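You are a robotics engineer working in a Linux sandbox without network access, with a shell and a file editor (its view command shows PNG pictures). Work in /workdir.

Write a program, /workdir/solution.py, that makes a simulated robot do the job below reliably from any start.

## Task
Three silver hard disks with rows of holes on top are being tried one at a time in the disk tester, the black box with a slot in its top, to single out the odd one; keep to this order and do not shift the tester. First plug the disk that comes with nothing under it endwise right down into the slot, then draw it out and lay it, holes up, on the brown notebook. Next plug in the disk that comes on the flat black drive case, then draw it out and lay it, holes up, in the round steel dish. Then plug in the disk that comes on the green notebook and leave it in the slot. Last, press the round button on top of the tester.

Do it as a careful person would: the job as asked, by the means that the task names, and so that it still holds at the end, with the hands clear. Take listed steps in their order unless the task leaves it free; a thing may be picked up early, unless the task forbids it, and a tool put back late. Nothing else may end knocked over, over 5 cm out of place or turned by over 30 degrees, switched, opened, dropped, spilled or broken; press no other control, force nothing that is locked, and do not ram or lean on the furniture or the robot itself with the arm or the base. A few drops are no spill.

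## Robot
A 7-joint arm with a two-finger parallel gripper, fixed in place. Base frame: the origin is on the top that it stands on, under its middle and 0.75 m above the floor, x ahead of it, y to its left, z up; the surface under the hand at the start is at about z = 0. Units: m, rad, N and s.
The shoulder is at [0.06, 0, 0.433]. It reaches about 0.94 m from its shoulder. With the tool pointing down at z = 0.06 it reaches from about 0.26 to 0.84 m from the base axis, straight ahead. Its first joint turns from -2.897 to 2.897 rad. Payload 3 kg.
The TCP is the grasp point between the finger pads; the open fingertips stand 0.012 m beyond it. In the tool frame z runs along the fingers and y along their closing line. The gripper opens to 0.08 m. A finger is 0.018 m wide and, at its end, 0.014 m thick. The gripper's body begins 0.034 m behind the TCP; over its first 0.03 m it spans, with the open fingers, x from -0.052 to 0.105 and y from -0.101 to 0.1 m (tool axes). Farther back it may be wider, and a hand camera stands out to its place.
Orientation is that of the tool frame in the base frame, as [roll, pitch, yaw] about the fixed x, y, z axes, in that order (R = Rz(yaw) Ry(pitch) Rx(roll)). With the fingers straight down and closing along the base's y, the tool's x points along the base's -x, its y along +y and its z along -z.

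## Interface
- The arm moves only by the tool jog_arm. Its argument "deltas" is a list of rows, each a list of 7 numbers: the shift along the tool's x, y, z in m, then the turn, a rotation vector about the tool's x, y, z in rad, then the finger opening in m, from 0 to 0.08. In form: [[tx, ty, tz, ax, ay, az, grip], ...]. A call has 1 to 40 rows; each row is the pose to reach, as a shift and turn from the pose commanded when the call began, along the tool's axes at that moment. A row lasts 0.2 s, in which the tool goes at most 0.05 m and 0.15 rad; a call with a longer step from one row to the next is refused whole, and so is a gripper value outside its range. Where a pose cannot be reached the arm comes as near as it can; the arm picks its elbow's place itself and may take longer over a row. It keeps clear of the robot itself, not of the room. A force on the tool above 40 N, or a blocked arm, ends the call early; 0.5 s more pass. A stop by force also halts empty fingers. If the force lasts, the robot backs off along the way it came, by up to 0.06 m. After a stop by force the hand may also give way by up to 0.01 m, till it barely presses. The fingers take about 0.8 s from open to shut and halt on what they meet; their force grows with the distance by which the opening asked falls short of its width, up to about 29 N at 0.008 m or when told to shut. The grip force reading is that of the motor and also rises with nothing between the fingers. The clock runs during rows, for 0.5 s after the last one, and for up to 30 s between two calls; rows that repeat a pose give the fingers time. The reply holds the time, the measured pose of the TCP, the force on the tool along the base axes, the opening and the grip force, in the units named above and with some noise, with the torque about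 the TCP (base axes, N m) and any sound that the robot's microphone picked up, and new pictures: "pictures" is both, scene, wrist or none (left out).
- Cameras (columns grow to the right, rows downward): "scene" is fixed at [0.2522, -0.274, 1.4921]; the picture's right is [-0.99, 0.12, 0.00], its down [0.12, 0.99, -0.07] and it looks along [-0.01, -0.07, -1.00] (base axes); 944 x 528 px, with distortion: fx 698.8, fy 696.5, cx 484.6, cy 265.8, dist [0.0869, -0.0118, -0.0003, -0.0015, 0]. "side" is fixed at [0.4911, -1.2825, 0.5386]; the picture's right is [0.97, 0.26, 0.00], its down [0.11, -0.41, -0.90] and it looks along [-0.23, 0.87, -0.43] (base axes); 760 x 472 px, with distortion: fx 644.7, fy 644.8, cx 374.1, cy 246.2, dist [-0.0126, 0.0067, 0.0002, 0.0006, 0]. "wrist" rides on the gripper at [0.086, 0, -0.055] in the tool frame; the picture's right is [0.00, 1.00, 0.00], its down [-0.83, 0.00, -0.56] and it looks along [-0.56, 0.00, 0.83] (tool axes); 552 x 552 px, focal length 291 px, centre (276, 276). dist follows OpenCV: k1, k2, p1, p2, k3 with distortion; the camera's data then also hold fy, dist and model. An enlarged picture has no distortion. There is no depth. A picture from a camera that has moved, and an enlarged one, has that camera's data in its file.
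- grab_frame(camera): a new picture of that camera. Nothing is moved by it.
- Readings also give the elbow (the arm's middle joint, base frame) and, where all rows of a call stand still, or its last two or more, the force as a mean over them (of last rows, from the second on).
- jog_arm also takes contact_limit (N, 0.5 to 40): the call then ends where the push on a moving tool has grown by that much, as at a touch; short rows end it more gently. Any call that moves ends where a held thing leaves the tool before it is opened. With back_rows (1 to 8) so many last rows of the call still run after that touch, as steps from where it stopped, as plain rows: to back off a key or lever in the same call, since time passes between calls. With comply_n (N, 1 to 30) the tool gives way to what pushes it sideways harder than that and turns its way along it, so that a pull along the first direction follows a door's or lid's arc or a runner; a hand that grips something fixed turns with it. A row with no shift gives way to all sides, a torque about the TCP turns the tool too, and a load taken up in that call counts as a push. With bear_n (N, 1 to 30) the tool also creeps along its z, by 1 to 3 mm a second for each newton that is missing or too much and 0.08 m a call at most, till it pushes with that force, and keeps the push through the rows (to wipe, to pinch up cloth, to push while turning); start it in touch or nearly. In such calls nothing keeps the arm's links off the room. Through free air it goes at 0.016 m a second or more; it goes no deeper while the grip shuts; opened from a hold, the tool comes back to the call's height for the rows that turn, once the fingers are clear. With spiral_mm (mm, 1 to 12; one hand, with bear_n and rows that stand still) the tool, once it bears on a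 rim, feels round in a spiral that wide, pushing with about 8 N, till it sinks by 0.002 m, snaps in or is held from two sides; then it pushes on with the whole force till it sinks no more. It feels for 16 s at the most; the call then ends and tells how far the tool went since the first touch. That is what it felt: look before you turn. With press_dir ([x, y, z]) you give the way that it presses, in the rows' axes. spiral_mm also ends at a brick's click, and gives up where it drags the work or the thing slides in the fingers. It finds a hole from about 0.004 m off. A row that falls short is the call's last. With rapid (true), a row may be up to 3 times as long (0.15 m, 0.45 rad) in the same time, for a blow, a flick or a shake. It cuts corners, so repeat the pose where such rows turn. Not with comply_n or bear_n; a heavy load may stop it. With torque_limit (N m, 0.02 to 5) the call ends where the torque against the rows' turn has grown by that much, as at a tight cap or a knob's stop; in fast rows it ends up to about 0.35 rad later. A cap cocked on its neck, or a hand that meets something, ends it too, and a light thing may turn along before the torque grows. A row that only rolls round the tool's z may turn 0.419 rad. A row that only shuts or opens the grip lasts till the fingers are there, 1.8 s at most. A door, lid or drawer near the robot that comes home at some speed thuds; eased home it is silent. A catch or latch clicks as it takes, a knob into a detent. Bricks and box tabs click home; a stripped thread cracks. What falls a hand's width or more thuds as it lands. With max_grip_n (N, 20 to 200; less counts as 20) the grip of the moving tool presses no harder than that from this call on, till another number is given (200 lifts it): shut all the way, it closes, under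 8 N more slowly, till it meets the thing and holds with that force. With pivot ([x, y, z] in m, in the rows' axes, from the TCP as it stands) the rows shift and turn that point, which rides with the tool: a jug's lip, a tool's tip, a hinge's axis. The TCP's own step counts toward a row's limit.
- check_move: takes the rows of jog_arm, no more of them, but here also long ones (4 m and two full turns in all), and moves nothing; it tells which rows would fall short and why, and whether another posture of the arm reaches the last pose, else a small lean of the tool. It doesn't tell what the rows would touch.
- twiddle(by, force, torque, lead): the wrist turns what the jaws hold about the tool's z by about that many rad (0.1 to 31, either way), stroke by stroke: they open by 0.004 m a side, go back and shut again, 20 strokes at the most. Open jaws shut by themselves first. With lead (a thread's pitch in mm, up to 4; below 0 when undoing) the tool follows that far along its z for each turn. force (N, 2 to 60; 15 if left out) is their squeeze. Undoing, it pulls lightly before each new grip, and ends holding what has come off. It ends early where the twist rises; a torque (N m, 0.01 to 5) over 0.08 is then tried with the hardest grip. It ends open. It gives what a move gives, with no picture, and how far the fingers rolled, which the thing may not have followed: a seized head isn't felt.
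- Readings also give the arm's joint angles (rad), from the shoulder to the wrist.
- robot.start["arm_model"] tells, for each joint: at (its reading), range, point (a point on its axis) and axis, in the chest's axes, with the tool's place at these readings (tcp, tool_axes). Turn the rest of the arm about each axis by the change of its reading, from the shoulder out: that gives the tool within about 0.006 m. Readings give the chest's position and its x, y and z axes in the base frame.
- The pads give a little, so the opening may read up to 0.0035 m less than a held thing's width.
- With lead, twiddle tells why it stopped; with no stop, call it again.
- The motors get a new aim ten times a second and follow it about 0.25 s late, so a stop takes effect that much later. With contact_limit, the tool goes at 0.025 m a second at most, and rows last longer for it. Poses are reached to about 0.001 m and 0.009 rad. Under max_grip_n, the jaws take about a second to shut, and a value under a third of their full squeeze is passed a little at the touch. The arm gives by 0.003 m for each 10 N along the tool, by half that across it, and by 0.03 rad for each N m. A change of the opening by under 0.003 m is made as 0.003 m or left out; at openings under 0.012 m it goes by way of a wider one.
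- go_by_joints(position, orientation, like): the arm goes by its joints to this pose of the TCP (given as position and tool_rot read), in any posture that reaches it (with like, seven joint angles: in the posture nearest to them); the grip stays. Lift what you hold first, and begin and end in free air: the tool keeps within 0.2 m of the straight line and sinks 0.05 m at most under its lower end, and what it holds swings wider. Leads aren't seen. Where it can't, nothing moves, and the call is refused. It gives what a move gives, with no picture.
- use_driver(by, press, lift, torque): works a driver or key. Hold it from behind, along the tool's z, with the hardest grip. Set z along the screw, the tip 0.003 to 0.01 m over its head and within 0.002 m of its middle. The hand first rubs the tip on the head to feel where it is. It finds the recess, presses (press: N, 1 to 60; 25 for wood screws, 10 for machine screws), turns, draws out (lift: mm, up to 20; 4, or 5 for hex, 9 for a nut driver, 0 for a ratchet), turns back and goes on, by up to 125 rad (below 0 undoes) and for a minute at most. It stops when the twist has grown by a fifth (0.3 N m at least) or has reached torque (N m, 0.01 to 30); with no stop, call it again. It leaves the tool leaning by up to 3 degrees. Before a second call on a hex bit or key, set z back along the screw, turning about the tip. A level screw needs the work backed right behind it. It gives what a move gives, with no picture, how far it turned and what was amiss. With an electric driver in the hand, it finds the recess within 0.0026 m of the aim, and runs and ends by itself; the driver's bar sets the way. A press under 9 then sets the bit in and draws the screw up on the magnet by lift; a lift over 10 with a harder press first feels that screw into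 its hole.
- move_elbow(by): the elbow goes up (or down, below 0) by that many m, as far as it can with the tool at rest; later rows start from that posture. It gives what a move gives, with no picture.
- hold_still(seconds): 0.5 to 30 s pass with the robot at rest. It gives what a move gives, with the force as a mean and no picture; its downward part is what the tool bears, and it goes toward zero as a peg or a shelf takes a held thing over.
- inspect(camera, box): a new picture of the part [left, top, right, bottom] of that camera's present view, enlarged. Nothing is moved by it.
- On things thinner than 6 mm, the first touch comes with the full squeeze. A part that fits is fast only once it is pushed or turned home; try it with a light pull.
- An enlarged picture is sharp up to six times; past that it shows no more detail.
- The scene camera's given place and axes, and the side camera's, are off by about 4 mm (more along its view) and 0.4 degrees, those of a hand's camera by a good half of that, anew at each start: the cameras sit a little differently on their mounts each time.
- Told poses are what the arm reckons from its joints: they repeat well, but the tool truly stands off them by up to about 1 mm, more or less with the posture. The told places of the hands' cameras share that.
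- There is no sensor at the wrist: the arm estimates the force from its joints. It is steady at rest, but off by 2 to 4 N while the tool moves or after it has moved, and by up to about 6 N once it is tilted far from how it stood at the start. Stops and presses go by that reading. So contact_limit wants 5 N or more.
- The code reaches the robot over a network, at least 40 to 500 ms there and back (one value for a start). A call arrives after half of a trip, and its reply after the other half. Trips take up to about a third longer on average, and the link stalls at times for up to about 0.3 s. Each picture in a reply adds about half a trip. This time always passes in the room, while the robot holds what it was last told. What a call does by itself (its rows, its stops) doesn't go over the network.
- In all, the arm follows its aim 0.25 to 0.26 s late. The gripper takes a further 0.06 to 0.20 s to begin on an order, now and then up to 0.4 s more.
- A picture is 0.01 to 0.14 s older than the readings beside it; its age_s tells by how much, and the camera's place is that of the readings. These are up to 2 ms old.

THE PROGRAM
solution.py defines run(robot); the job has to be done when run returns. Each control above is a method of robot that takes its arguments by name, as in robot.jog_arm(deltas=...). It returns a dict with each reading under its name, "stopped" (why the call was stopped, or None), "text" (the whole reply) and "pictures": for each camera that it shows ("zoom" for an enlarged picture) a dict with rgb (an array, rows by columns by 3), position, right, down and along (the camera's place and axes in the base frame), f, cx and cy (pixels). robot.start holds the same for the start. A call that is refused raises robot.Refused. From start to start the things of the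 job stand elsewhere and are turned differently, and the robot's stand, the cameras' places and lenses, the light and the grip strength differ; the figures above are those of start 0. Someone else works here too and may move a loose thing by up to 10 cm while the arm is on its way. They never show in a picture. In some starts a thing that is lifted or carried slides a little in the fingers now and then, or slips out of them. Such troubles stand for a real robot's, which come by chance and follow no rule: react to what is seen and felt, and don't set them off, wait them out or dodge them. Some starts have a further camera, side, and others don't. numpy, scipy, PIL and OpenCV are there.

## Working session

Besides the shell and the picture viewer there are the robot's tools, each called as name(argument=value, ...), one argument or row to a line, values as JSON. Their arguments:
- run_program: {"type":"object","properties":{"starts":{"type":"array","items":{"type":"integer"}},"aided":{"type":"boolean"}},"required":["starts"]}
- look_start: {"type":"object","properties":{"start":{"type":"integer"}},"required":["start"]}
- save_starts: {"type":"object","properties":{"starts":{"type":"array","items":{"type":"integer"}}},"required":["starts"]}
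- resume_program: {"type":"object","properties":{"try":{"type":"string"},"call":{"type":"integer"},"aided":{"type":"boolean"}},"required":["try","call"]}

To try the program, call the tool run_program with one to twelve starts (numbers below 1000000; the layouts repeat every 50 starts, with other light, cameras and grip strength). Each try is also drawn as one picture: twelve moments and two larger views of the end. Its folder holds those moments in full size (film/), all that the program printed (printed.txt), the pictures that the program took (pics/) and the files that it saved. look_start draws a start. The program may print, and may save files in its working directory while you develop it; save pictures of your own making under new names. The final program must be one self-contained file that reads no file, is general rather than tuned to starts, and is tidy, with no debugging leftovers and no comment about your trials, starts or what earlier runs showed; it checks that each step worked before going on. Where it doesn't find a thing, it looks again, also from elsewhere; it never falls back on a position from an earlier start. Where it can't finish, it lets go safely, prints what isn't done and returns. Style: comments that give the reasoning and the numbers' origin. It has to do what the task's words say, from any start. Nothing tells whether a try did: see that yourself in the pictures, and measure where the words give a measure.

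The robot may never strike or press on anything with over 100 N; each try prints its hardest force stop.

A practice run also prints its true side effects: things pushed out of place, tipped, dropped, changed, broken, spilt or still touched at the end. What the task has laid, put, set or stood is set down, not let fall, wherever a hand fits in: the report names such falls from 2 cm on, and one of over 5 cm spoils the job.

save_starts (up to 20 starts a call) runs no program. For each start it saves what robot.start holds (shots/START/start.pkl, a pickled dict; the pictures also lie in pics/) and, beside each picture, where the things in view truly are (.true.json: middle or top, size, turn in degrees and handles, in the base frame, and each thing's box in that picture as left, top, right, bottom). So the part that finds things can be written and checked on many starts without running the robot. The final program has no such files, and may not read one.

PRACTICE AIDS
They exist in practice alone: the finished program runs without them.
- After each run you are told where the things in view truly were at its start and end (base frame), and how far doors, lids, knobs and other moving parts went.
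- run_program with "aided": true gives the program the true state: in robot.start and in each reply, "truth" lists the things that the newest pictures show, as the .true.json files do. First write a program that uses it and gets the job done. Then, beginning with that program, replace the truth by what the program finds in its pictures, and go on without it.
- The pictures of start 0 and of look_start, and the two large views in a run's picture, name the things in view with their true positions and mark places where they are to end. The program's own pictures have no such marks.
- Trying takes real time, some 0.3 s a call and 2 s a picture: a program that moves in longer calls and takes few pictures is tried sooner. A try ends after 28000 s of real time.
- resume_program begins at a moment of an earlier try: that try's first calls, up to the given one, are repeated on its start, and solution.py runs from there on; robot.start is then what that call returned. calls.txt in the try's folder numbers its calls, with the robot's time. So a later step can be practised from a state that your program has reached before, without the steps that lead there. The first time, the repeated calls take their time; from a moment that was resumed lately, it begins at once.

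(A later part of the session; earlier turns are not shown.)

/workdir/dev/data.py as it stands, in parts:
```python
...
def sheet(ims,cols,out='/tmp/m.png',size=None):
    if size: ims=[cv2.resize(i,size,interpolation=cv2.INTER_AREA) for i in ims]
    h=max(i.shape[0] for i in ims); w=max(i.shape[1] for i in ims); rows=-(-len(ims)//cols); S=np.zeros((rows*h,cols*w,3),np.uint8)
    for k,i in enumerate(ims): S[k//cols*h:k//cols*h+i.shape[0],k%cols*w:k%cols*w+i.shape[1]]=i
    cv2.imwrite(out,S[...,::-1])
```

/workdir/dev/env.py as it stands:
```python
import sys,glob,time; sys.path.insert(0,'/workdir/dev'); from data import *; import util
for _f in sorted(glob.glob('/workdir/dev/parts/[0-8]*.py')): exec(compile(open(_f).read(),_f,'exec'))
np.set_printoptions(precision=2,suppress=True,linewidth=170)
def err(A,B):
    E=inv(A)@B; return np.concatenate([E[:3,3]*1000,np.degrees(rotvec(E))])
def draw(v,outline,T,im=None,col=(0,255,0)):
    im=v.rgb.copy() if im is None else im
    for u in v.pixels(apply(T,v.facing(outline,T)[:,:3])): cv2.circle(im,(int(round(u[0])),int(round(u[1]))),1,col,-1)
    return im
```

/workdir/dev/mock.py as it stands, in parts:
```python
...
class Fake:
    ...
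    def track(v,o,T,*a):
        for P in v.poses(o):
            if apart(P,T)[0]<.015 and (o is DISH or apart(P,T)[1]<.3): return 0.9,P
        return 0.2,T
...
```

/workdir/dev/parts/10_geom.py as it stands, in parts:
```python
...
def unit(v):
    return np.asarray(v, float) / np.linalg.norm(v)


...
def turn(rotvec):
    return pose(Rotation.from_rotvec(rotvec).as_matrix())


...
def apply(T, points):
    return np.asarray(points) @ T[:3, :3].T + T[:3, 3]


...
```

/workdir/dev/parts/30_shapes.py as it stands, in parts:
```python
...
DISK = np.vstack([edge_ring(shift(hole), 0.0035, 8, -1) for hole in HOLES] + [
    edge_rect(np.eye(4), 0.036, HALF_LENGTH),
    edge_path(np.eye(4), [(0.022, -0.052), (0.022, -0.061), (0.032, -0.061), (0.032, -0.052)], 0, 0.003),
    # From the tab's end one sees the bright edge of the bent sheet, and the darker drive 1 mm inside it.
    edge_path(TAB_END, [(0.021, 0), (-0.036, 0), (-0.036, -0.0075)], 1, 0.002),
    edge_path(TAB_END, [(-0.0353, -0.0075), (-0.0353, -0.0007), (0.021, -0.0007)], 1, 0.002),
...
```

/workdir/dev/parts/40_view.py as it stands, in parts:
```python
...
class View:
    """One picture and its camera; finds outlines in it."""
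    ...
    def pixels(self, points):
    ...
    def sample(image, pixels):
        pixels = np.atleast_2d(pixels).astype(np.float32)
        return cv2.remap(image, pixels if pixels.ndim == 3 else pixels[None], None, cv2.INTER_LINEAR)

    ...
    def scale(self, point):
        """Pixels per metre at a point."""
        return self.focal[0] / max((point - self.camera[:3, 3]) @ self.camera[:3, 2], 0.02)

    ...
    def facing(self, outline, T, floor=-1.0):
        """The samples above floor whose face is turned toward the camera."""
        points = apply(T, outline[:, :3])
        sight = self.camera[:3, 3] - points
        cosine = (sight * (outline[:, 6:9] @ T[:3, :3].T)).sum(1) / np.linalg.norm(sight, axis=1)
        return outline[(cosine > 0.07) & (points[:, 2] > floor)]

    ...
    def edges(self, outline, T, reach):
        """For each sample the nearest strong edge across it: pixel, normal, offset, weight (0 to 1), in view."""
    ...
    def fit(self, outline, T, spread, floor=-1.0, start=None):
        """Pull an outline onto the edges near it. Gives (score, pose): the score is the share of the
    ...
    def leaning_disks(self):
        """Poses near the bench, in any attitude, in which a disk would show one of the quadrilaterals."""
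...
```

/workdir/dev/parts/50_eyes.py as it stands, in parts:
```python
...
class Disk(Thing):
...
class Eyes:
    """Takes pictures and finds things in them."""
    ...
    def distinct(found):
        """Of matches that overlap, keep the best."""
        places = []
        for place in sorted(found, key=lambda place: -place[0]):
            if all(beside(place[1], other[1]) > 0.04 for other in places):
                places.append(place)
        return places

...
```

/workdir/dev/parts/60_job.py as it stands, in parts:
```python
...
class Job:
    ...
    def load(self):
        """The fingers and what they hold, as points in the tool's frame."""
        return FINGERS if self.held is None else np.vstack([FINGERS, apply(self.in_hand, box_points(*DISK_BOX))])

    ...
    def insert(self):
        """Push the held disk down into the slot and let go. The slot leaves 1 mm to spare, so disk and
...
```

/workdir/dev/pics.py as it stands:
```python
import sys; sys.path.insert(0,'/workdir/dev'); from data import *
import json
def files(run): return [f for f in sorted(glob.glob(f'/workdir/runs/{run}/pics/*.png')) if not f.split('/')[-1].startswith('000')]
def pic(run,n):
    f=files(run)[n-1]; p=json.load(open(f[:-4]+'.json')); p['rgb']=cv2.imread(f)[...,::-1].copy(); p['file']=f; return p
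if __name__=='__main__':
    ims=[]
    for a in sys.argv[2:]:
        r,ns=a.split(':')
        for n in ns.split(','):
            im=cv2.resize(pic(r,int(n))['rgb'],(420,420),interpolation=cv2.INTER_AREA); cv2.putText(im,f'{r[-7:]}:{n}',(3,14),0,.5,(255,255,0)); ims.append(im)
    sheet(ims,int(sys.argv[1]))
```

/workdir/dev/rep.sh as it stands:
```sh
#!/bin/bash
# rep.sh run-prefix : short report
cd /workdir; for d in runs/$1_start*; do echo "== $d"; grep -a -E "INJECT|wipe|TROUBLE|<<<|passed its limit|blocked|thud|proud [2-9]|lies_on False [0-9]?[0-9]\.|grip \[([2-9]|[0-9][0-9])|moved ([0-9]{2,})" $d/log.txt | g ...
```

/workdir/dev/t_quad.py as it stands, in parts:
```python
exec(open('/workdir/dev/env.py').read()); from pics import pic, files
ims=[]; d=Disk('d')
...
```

```bash
cd /workdir; dev/rep.sh 025 140 22; for s in 6 7 9 10; do tail -12 runs/025_start$s/log.txt | cut -c1-170; echo; done
```

```text
== runs/025_start10
[ 57 72] TROUBLE in travel : the disk slipped out of the fingers pic 27 scores []
[ 60 76] sight first pic 28 moved 327.5 at [-174.6 -451.5 3.5] err [-1.3 0.1 1.5] tilt 180.0/180
[ 60 76] grip [21]
[ 66 87] search first wrist pic 30 [0.18, 0.19, 0.89] -> [(0.89, [218.0, -206.0, 13.0], 'err [ 1.7 7.3 12.2] tilt 173.7/180 <<<')]
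[ 66 87] sight first pic 30 moved 78.5 at [-151.3 -520.3 14.8] err [ 1.7 7.3 12.2] tilt 173.7/180 <<<
[ 66 87] grip [21]
[ 69 93] sight first pic 31 moved 28.8 at [-144.4 -538.7 2.1] err [-1.3 -0.2 0.1] tilt 180.0/180
[ 69 93] grip [24]
[ 77 108] sight first pic 34 0.90 max 0.91 n2 moved 157.7 at [-143.5 -539.9 2. ] err [ -1.4 -11.6 0. ] tilt 180.0/180 <<<
[ 77 108] grip [2]
[ 81 114] sight first pic 35 0.83 max 0.91 n2 moved 158.1 at [-144.1 -539. 2. ] err [-1.3 -0.5 0. ] tilt 180.0/180
[ 81 114] grip [21]
[ 99 144] grip [2]
[118 174] INJECT at [ -69. -419.7 131.7] go_by_joints
[118 174] TROUBLE in travel : injected pic 45 scores []
[121 176] sight first pic 46 moved 152.2 at [ -90.1 -436.6 3.8] err [-1.9 -0.1 1.6] tilt 177.9/180
[121 176] grip [2]
[280 418] INJECT at [ 25.6 -309.2 154.1] go_by_joints
[280 418] TROUBLE in travel : injected pic 88 scores []
[283 421] TROUBLE in sight : first is not where it was pic 89 scores []
[296 457] TROUBLE in drag : there is no way to take first pic 92 scores []
[297 460] TROUBLE in drag : there is no way to take first pic 92 scores []
== runs/025_start6
[ 85 103] INJECT at [ 0. -4. 143.4] jog_arm
[ 85 103] TROUBLE in insert : injected pic 35 scores []
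[ 87 104] sight first pic 36 0.79 max 0.81 n2 moved 38.6 at [-2.9 2.8 73.2] err [ 0.3 -0.1 -2.8] tilt 90.0/90
[227 294] INJECT at [ 0.2 -82.7 145. ] jog_arm
[227 294] TROUBLE in travel : injected pic 72 scores []
[230 297] sight first pic 73 moved 59.9 at [ 0.7 -75.3 53. ] err [ 0.7 -0.2 -0. ] tilt 90.0/90
[230 297] grip [2]
[236 311] sight first pic 74 0.92 max 0.96 n2 moved 159.3 at [ 1. -73.1 52.9] err [ 0.9 2. -10.1] tilt 89.5/90 <<<
[236 311] grip [21]
[238 314] sight first pic 75 0.98 max 0.98 n2 moved 0.3 at [ 1.1 -72.9 52.9] err [ 1. 2.2 -10.1] tilt 89.6/90 <<<
[240 316] sight first pic 76 0.80 max 0.88 n2 moved 157.4 at [ 1. -72.8 53.3] err [0.9 2.2 0.3] tilt 90.0/90
[240 316] grip [2]
[243 320] sight first pic 77 0.89 max 0.96 n2 moved 157.8 at [ 0.9 -73.1 52.6] err [ 0.8 2. -10.5] tilt 89.3/90 <<<
[243 320] grip [21]
[245 322] sight first pic 78 0.97 max 0.97 n2 moved 0.8 at [ 1.1 -72.8 53. ] err [ 1. 2.2 -10. ] tilt 89.7/90 <<<
[247 324] sight first pic 79 0.79 max 0.88 n2 moved 157.4 at [ 1.1 -72.9 53.3] err [1.1 2.2 0.3] tilt 90.0/90
[247 324] grip [2]
[250 328] sight first pic 80 0.89 max 0.97 n2 moved 157.4 at [ 1.3 -72.9 53.1] err [ 1.3 2.2 -10. ] tilt 89.5/90 <<<
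[250 328] TROUBLE in pick : first cannot be taken pic 80 scores []
[251 330] grip [21]
[253 332] sight first pic 81 0.97 max 0.97 n2 moved 0.5 at [ 1. -73. 53.] err [ 0.9 2.1 -10.1] tilt 89.5/90 <<<
[255 334] sight first pic 82 0.80 max 0.88 n2 moved 157.2 at [ 1.1 -72.9 53. ] err [ 1. 2.2 -0. ] tilt 90.0/90
== runs/025_start7
[ 47 63] INJECT at [ -76.9 -460.6 110.3] go_by_joints
[ 47 63] TROUBLE in travel : injected pic 23 scores []
[ 50 66] sight first pic 24 moved 118.6 at [ -76.8 -440.2 12.9] err [-0.1 -0.1 1.1] tilt 0.0/0
[ 50 66] grip [7]
[ 82 116] INJECT at [-111.5 -511.1 62.7] jog_arm
[ 82 116] TROUBLE in pick : injected pic 33 scores []
[ 85 119] sight first pic 34 moved 44.5 at [ -98.4 -488.8 12.1] err [ 0.3 -1.2 0.3] tilt 0.0/0
[126 188] INJECT at [ -0.4 -63.5 153.8] jog_arm
[126 188] TROUBLE in insert : injected pic 45 scores []
[129 190] sight first pic 46 0.69 max 0.77 n2 moved 86.4 at [ 7.4 3.3 61.4] err [-97.8 69.1 28.3] tilt 87.6/90 <<<
[132 195] TROUBLE in sight : first is not where it was pic 47 scores []
[135 202] TROUBLE in sight : first is not where it was pic 48 scores []
[148 236] TROUBLE in drag : there is no way to take first pic 51 scores []
[149 243] TROUBLE in drag : there is no way to take first pic 51 scores []
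[150 244] TROUBLE in drag : there is no way to take first pic 51 scores []
[151 246] TROUBLE in drag : there is no way to take first pic 51 scores []
[152 247] TROUBLE in drag : there is no way to take first pic 51 scores []
[153 249] TROUBLE in drag : there is no way to take first pic 51 scores []
== runs/025_start9
[ 76 129] >> jog_arm None ['heard: thud']
[ 77 130] INJECT at [ 74.4 -465.2 240.2] go_by_joints
[ 77 130] TROUBLE in travel : injected pic 26 scores []
[ 80 134] sight first pic 27 moved 342.3 at [ 169. -382.3 30.1] err [-0.5 0.2 0.1] tilt 0.0/1
[ 95 163] TROUBLE in travel : the disk slipped out of the fingers pic 31 scores []
[ 98 167] sight first pic 32 moved 87.4 at [ 153.5 -380.5 25.3] err [ 0.3 0.9 -0.1] tilt 6.7/7
[131 227] INJECT at [-100. -482. 99.5] jog_arm
[131 227] TROUBLE in pick : injected pic 41 scores []
[134 231] sight first pic 42 moved 18.1 at [ -92.6 -477.1 53. ] err [-0.1 -0.2 -0. ] tilt 90.0/90
[143 249] TROUBLE in pick : the disk slipped out of the fingers pic 45 scores []
[146 253] sight first pic 46 moved 195.4 at [ -38.2 -443. 15.9] err [-0.6 0.6 0.8] tilt 167.6/167
[146 253] grip [2]
[150 263] sight first pic 47 moved 86.8 at [-105.4 -475.4 2. ] err [ 1. -0.1 0. ] tilt 180.0/180
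[150 263] grip [2]
[191 336] >> jog_arm None ['heard: thud']
[192 338] INJECT at [ 47.9 -157.1 194.8] go_by_joints
[192 338] TROUBLE in travel : injected pic 57 scores []
[195 341] search first wrist pic 58 [0.78, 0.78, 0.67, 0.67, 0.67, 0.67, 0.58, 0.49, 0.48, 0.47, 0.78, 0.78, 0.67] -> [(0.78, [493.0, -40.0,
[195 341] sight first pic 58 moved 325.0 at [ -22.2 -160.2 7.7] err [-4.7 6.5 5.5] tilt 177.6/180 <<<
[195 341] grip [24]
[200 358] sight first pic 59 0.85 max 0.89 n2 moved 163.0 at [ -23.9 -159.7 2. ] err [ 0.5 -0.1 -0. ] tilt 180.0/180
[200 358] grip [18]
[369   476]    grip [21]
[370   479]    travel [  0.8 -90.1 149.3] q [ 0.7  0.6  0.   2.1  2.   0.7 -2.7] gap 90 
[371   479]    sight the first disk pic 129 0.96 max 0.96 n2 moved 0.4 at [  1.1 -73.1  52.7] err [  1.    2.  -10.3] tilt 89.5/90 <<<
[373   480]    sight the first disk pic 130 0.80 max 0.86 n2 moved 157.4 at [  1.1 -73.2  53. ] err [ 1.   1.9 -0. ] tilt 90.0/90
[373   480]    grip [2]
[375   484]    travel [  0.9 -89.4 148.6] q [ 0.7  0.6  0.   2.1  2.   0.7 -2.7] gap 90 
[376   484]    sight the first disk pic 131 0.90 max 0.97 n2 moved 157.3 at [  0.9 -73.1  52.9] err [  0.8   2.  -10.1] tilt 89.7/90 <<<
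[376   484]    grip [21]
[377   487]    travel [  1.5 -90.6 149. ] q [ 0.7  0.6  0.   2.1  2.   0.7 -2.7] gap 90 
[378   487]    sight the first disk pic 132 0.95 max 0.95 n2 moved 0.4 at [  1.  -72.9  52.9] err [  0.9   2.2 -10.2] tilt 89.6/90 <<<
[380   489]    sight the first disk pic 133 0.79 max 0.86 n2 moved 157.4 at [  1.1 -72.9  53.2] err [1.  2.1 0.2] tilt 90.0/90
[380   489]    TROUBLE in pick : the first disk cannot be taken pic 133 scores []

[151   246]  recover
[152   247]  plug the first disk
[152   247]   pick the first disk
[152   247]    grip []
[152   247]    drag the first disk
[152   247]     TROUBLE in drag : there is no way to take the first disk pic 51 scores []
[152   247]  recover
[153   249]  plug the first disk
[153   249]   pick the first disk
[153   249]    grip []
[153   249]    drag the first disk
[153   249]     TROUBLE in drag : there is no way to take the first disk pic 51 scores []

[662  1276]    travel [ 100.9 -386.6  145.7] q [-0.4  1.   0.   1.5 -0.5  2.  -0.3] gap 42 
[663  1276]    search the first disk wrist pic 249 [0.43, 0.45, 0.38, 0.38, 0.34, 0.4, 0.38, 0.32, 0.32, 0.31, 0.74, 0.53, 0.48] -> []
[668  1276]    search the first disk scene pic 254 [0.35, 0.35, 0.36, 0.4, 0.4, 0.4, 0.39, 0.38, 0.35, 0.35, 0.37] -> []
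[671  1292]    travel [-431.5 -154.1  362.3] q [ 1.  -0.7  0.   2.9  0.   1.   0.6] gap 62 
[676  1292]    search the first disk scene pic 259 [0.44, 0.49, 0.44, 0.39, 0.39, 0.47, 0.37, 0.47, 0.4, 0.49] -> []
[678  1292]    search the first disk side pic 261 [0.89] -> [(0.89, [288.0, -287.0, 13.0], 'err [-30.9  23.3 -12.6] tilt 179.3/180 <<<')]
[678  1292]  plug the first disk
[678  1292]   pick the first disk
[678  1292]    grip [26]
[680  1305]    travel [ -21.1 -475.1  100.8] q [-0.5  0.4 -0.2  2.7  0.5  0.3 -0.3] gap 96 
[681  1305]    search the first disk wrist pic 262 [0.52, 0.45, 0.42, 0.43, 0.52, 0.57, 0.39, 0.37, 0.37, 0.37, 0.39, 0.45, 0.44, 0.4] -> []
[681  1305]    TROUBLE in sight : the first disk is not where it was pic 262 scores []

[301   465]  recover
[302   466]  plug the first disk
[302   466]   pick the first disk
[302   466]    grip []
[302   466]    drag the first disk
[302   466]     TROUBLE in drag : there is no way to take the first disk pic 92 scores []
[302   466]  recover
[303   468]  plug the first disk
[303   468]   pick the first disk
[303   468]    grip []
[303   468]    drag the first disk
[303   468]     TROUBLE in drag : there is no way to take the first disk pic 92 scores []
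```

```bash
cd /workdir; python3 dev/pics.py 4 025_start6:73,74,76,36 025_start7:46,47,51 025_start10:89,92,34 025_start9:262,249; sed -n '/^\[ 6[0-9] /,/^\[ 80 /p' runs/025_start9/log.txt | cut -c1-170 | head -24;  grep -a -E "INJECT|TROUBLE|search" runs/025_start9/log.txt | sed -n 22,34p | cut -c1-220
```

```text
[ 60    96]    travel [ -99.8 -482.7  151.7] q [ 0.9  0.8 -0.9  2.9  2.2  0.2 -3.4] gap 30 
[ 61    96]    search the first disk wrist pic 23 [0.69, 0.46, 0.38, 0.38, 0.39, 0.38, 0.4, 0.4, 0.33, 0.31, 0.37, 0.61, 0.61, 0.42] -> []
[ 61    96]    sight the first disk pic 23  moved 0.5 at [ -96.2 -489.2   53. ] err [ 0.2  1.7 -0. ] tilt 90.0/90
[ 63   101]    sight the first disk pic 24 0.75 moved 0.7 at [ -96.2 -488.7   53. ] err [0.6 2.1 0. ] tilt 90.0/90
[ 65   105]    lower False left -0.1 F 2.5
[ 66   105]    sight the first disk pic 25 0.82 moved 0.5 at [ -96.1 -489.2   53. ] err [ 0.2  1.7 -0. ] tilt 90.0/90
[ 69   109]    look pic 26 0.82 in hand [-0.5 -0.7  1.2] [-0.1  0.1  0. ] err [ 1.   0.7 -1.5] tilt 90.0/90
[ 69   109]   insert
[ 76   129]    >> jog_arm None ['heard: thud']
[ 77   130]    INJECT at [  74.4 -465.2  240.2] go_by_joints
[ 77   130]    TROUBLE in travel : injected pic 26 scores []
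[ 77   130]  recover
[ 80   134]   search the first disk wrist pic 27 [0.89] -> [(0.89, [471.0, -332.0, 28.0], 'err [-0.5  0.3  0.2] tilt 1.3/1')]
[235   421]    TROUBLE in travel : the disk slipped out of the fingers pic 69 scores []
[243   435]    search the first disk wrist pic 71 [0.67, 0.49, 0.37, 0.42, 0.3, 0.34, 0.27, 0.28, 0.31, 0.3, 0.3, 0.44, 0.37, 0.33] -> []
[252   452]    INJECT at [ -94.3 -488.   117.4] jog_arm
[252   452]    TROUBLE in pick : injected pic 73 scores []
[255   456]   search the first disk wrist pic 74 [0.57, 0.5, 0.46, 0.44, 0.42, 0.38, 0.37, 0.35, 0.31, 0.33, 0.31, 0.5, 0.54, 0.58] -> []
[257   462]    search the first disk wrist pic 75 [0.65, 0.45, 0.38, 0.35, 0.42, 0.3, 0.35, 0.28, 0.58, 0.38, 0.39] -> []
[297   531]     INJECT at [-100.2 -482.9  135.4] jog_arm
[297   531]     TROUBLE in set_down : injected pic 85 scores []
[300   535]   search the first disk wrist pic 86 [0.52, 0.57, 0.47, 0.46, 0.46, 0.41, 0.38, 0.35, 0.28, 0.37, 0.3, 0.58, 0.47, 0.6] -> []
[322   580]   INJECT at [-155.  -269.9   88.1] go_by_joints
[322   580]   TROUBLE in travel : injected pic 91 scores []
[325   583]   search the first disk wrist pic 92 [0.92] -> [(0.92, [294.0, -30.0, 17.0], 'err [ 0.5  0.7 -0.6] tilt 1.0/0')]
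[388   686]    TROUBLE in travel : the disk slipped out of the fingers pic 110 scores []
```

View /tmp/m.png

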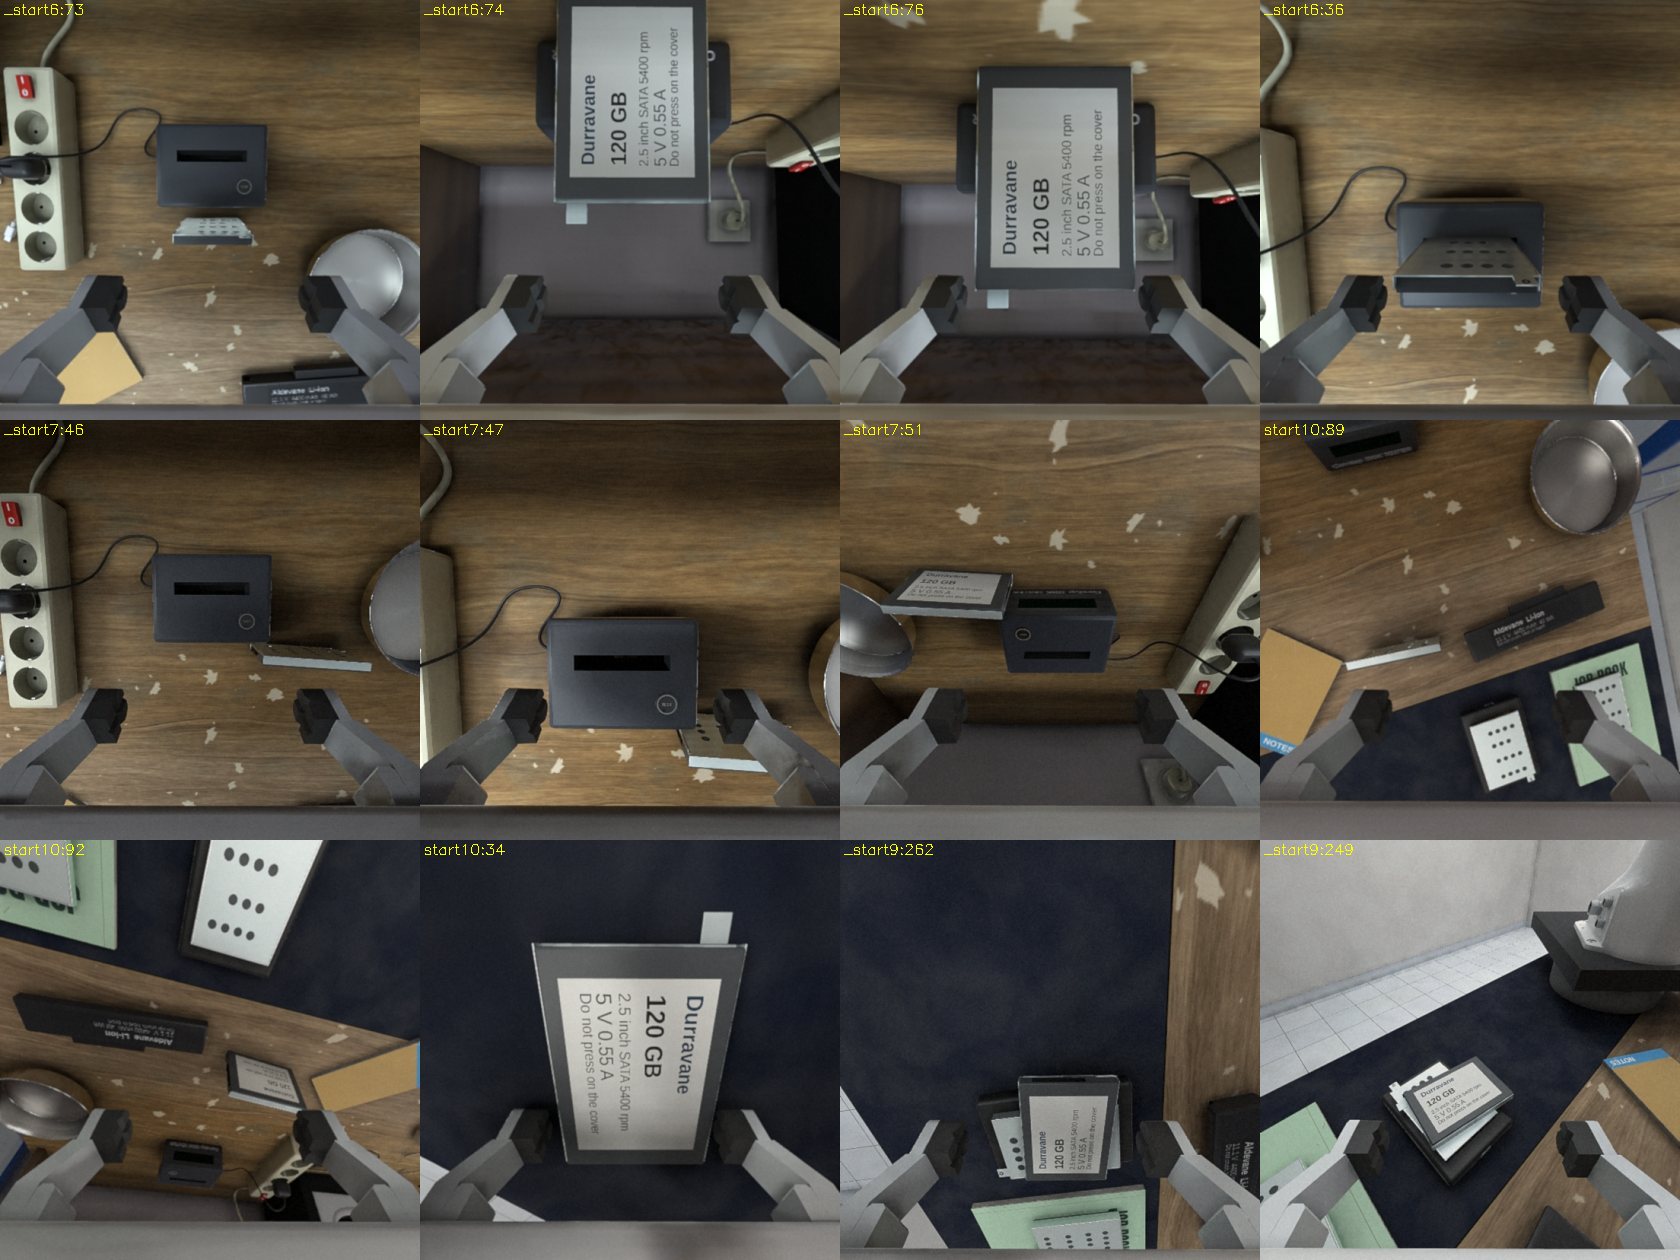

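```bash
cd /workdir; cat > dev/t_tab.py <<'EOF'
exec(open('/workdir/dev/env.py').read()); from pics import pic, files
ims=[]; d=Disk('d')
for a in sys.argv[1:]:
    r,ns=a.split(':')
    for n in ns.split(','):
        p=pic(r,int(n)); v=View(p)
        g=sorted([v.fit(DISK,T,d.spread) for T in v.leaning_disks()],key=lambda x:-x[0])
        g=[x for x in g if (v.camera[:3,3]-x[1][:3,3])@x[1][:3,2]<0]
        if not g: continue
        for T in (g[0][1],g[0][1]@turn(np.pi*Z)):
            s,T=v.track(DISK,T,d.spread); im=v.rgb.copy(); part=v.facing(DISK,T)
            tol=max(0.0007*v.scale(T[:3,3]),1); px,_,off,w,seen=v.edges(part,T,1.5*tol); m=w*np.exp(-.5*(off/tol)**2)
            for u,k in zip(px,m): cv2.circle(im,(int(round(u[0])),int(round(u[1]))),1,(int(255*(1-k)),int(255*k),0),-1)
            cv2.putText(im,f'{n} {s:.2f}',(5,20),0,.7,(255,255,0)); ims.append(im)
sheet(ims,4,size=(460,460))
EOF
python3 dev/t_tab.py 025_start6:76,75 025_start10:34,35 025_start9:262,249
```

```text
(no output)
```

View /tmp/m.png

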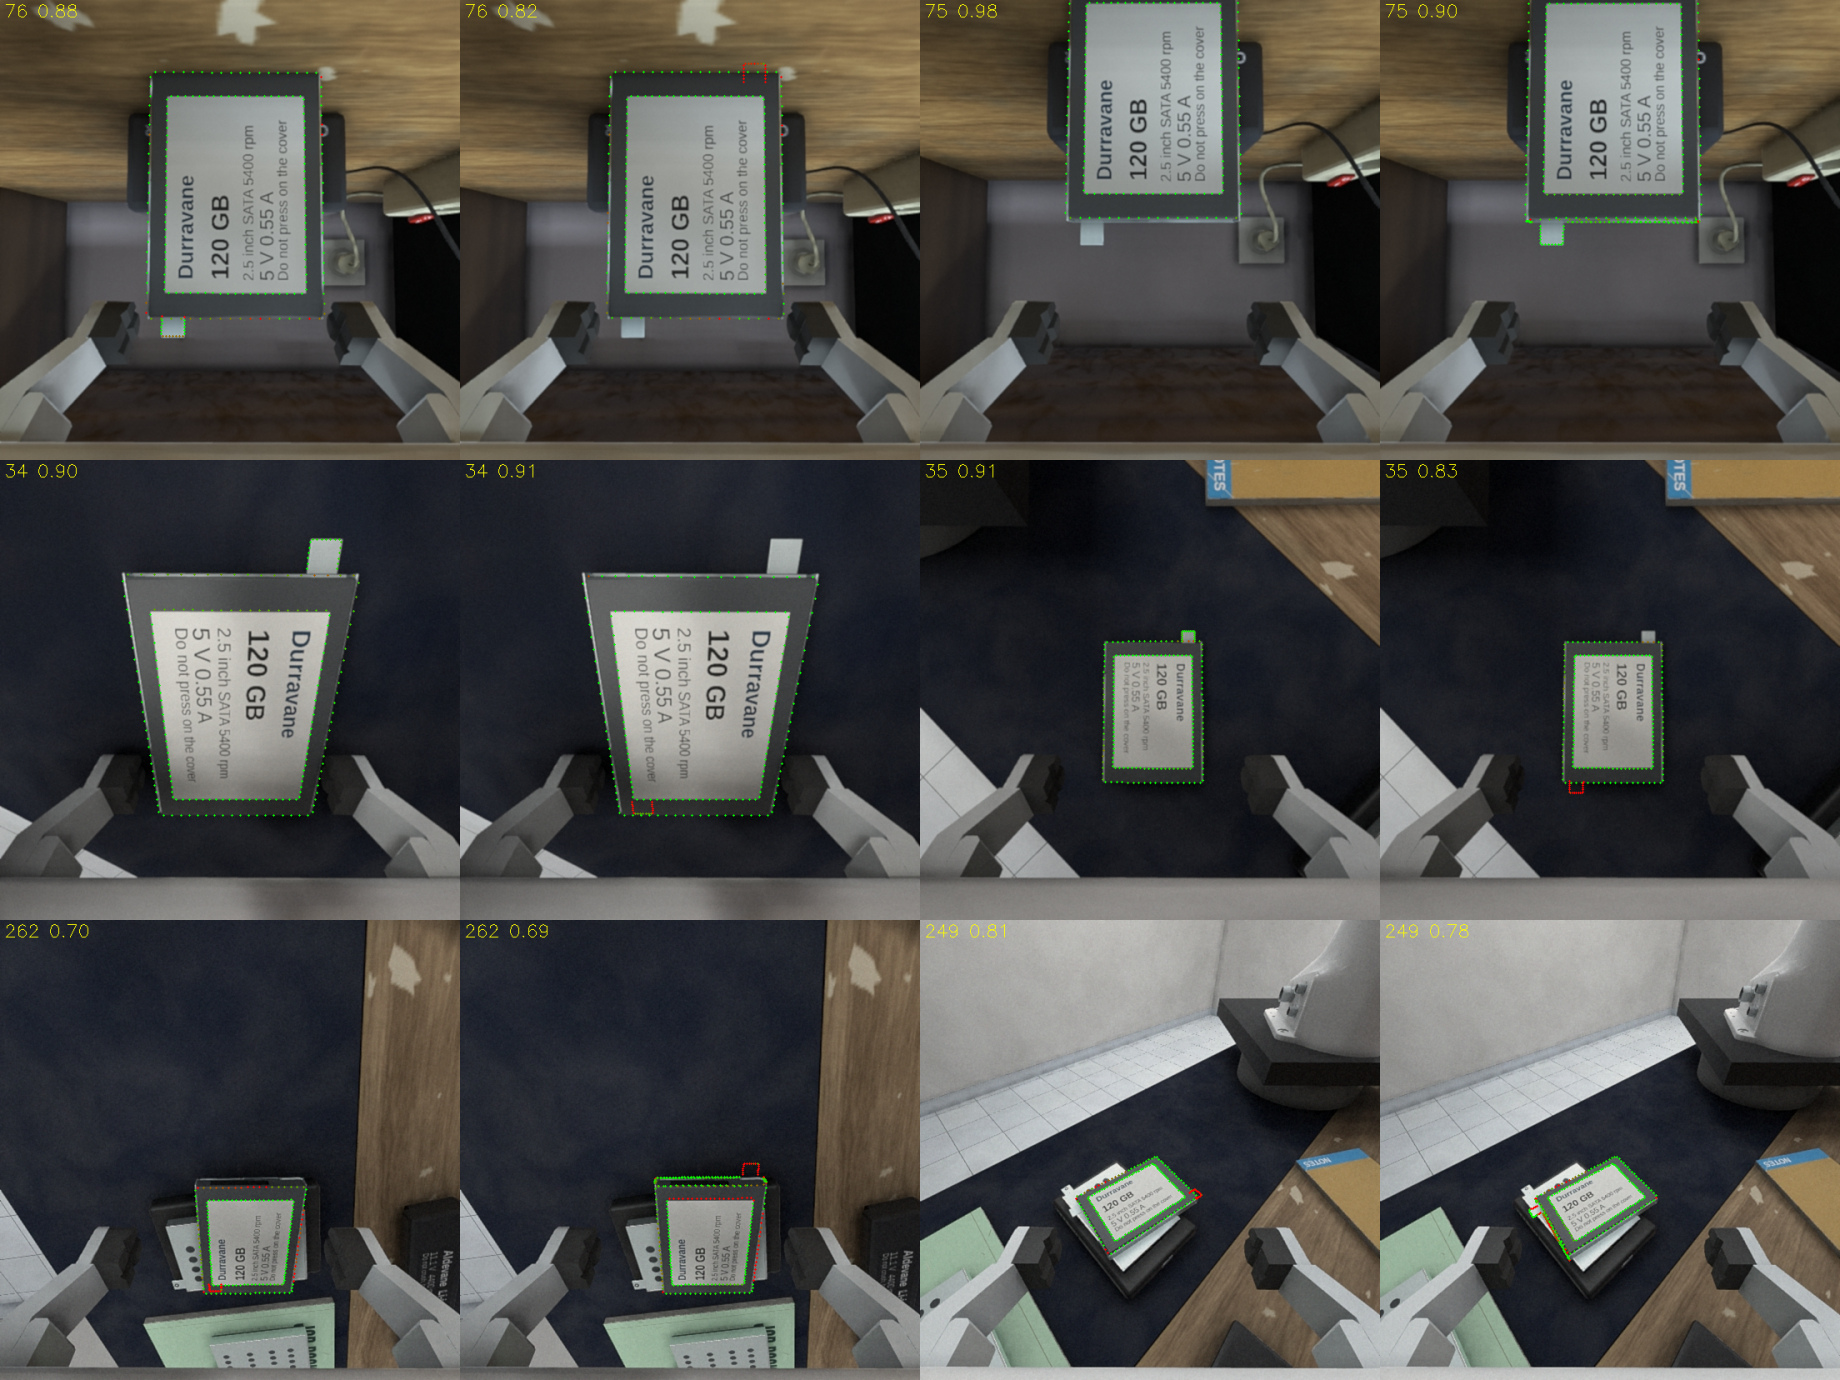

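```bash
cd /workdir; cat > dev/t_print.py <<'EOF'
exec(open('/workdir/dev/env.py').read()); from pics import pic, files
import pickle
d=Disk('d'); out=[]
PRINT=np.array([[x,y,-0.0095] for x in np.linspace(-0.022,0.022,23) for y in np.linspace(-0.034,-0.018,9)])
def ink(v,T):
    px=v.pixels(apply(T,PRINT)); seen=v.sample(v.free,px)[0]>0
    return np.hypot(v.sample(v.slope_x,px),v.sample(v.slope_y,px))[0][seen].mean() if seen.mean()>0.3 else np.nan
for r in sys.argv[2:]:
    for n in range(1,len(files(r))+1):
        p=pic(r,n)
        if 'wrist' not in p['file']: continue
        v=View(p)
        g=[T for T in v.leaning_disks() if unit(v.camera[:3,3]-T[:3,3])@T[:3,2]<-.25]
        g=sorted([v.fit(DISK,T,d.spread) for T in g],key=lambda x:-x[0])
        for s,T in Eyes.distinct([x for x in g if x[0]>.55]):
            s,T=v.track(DISK,T,d.spread)
            if s<.62: continue
            a,b=ink(v,T),ink(v,T@turn(np.pi*Z))
            if b>a: T=T@turn(np.pi*Z); a,b=b,a
            G=np.array([[[x,y,-.0095] for x in np.arange(-.05,.05,.001)] for y in np.arange(-.07,.07,.001)])
            im=v.sample(v.rgb,v.pixels(apply(T,G)))[:,::-1].copy(); out.append((s,a/b,a,r,n,im))
pickle.dump(out,open(sys.argv[1],'wb'))
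EOF
(OMP_NUM_THREADS=1 python3 dev/t_print.py /tmp/p1.pk 021_start1 021_start3 021_start4 022_start4 023_start6 023_start7 023_start8 & OMP_NUM_THREADS=1 python3 dev/t_print.py /tmp/p2.pk 025_start9 025_start10 025_start7 022_start8; wait)
python3 - <<'EOF'
import sys,pickle; sys.path.insert(0,'/workdir/dev'); from data import *
o=pickle.load(open('/tmp/p1.pk','rb'))+pickle.load(open('/tmp/p2.pk','rb')); o.sort(key=lambda x:np.nan_to_num(x[1])); print(len(o))
o=o[::max(1,len(o)//108+ (len(o)%108>0))]
ims=[]
for s,q,a,r,n,im in o:
    im=np.vstack([im,np.zeros((16,100,3),np.uint8)]); cv2.putText(im,f'{s:.2f} {q:.1f}',(2,152),0,.45,(255,255,0)); ims.append(im)
sheet(ims,18)
EOF
```

```text
158
```

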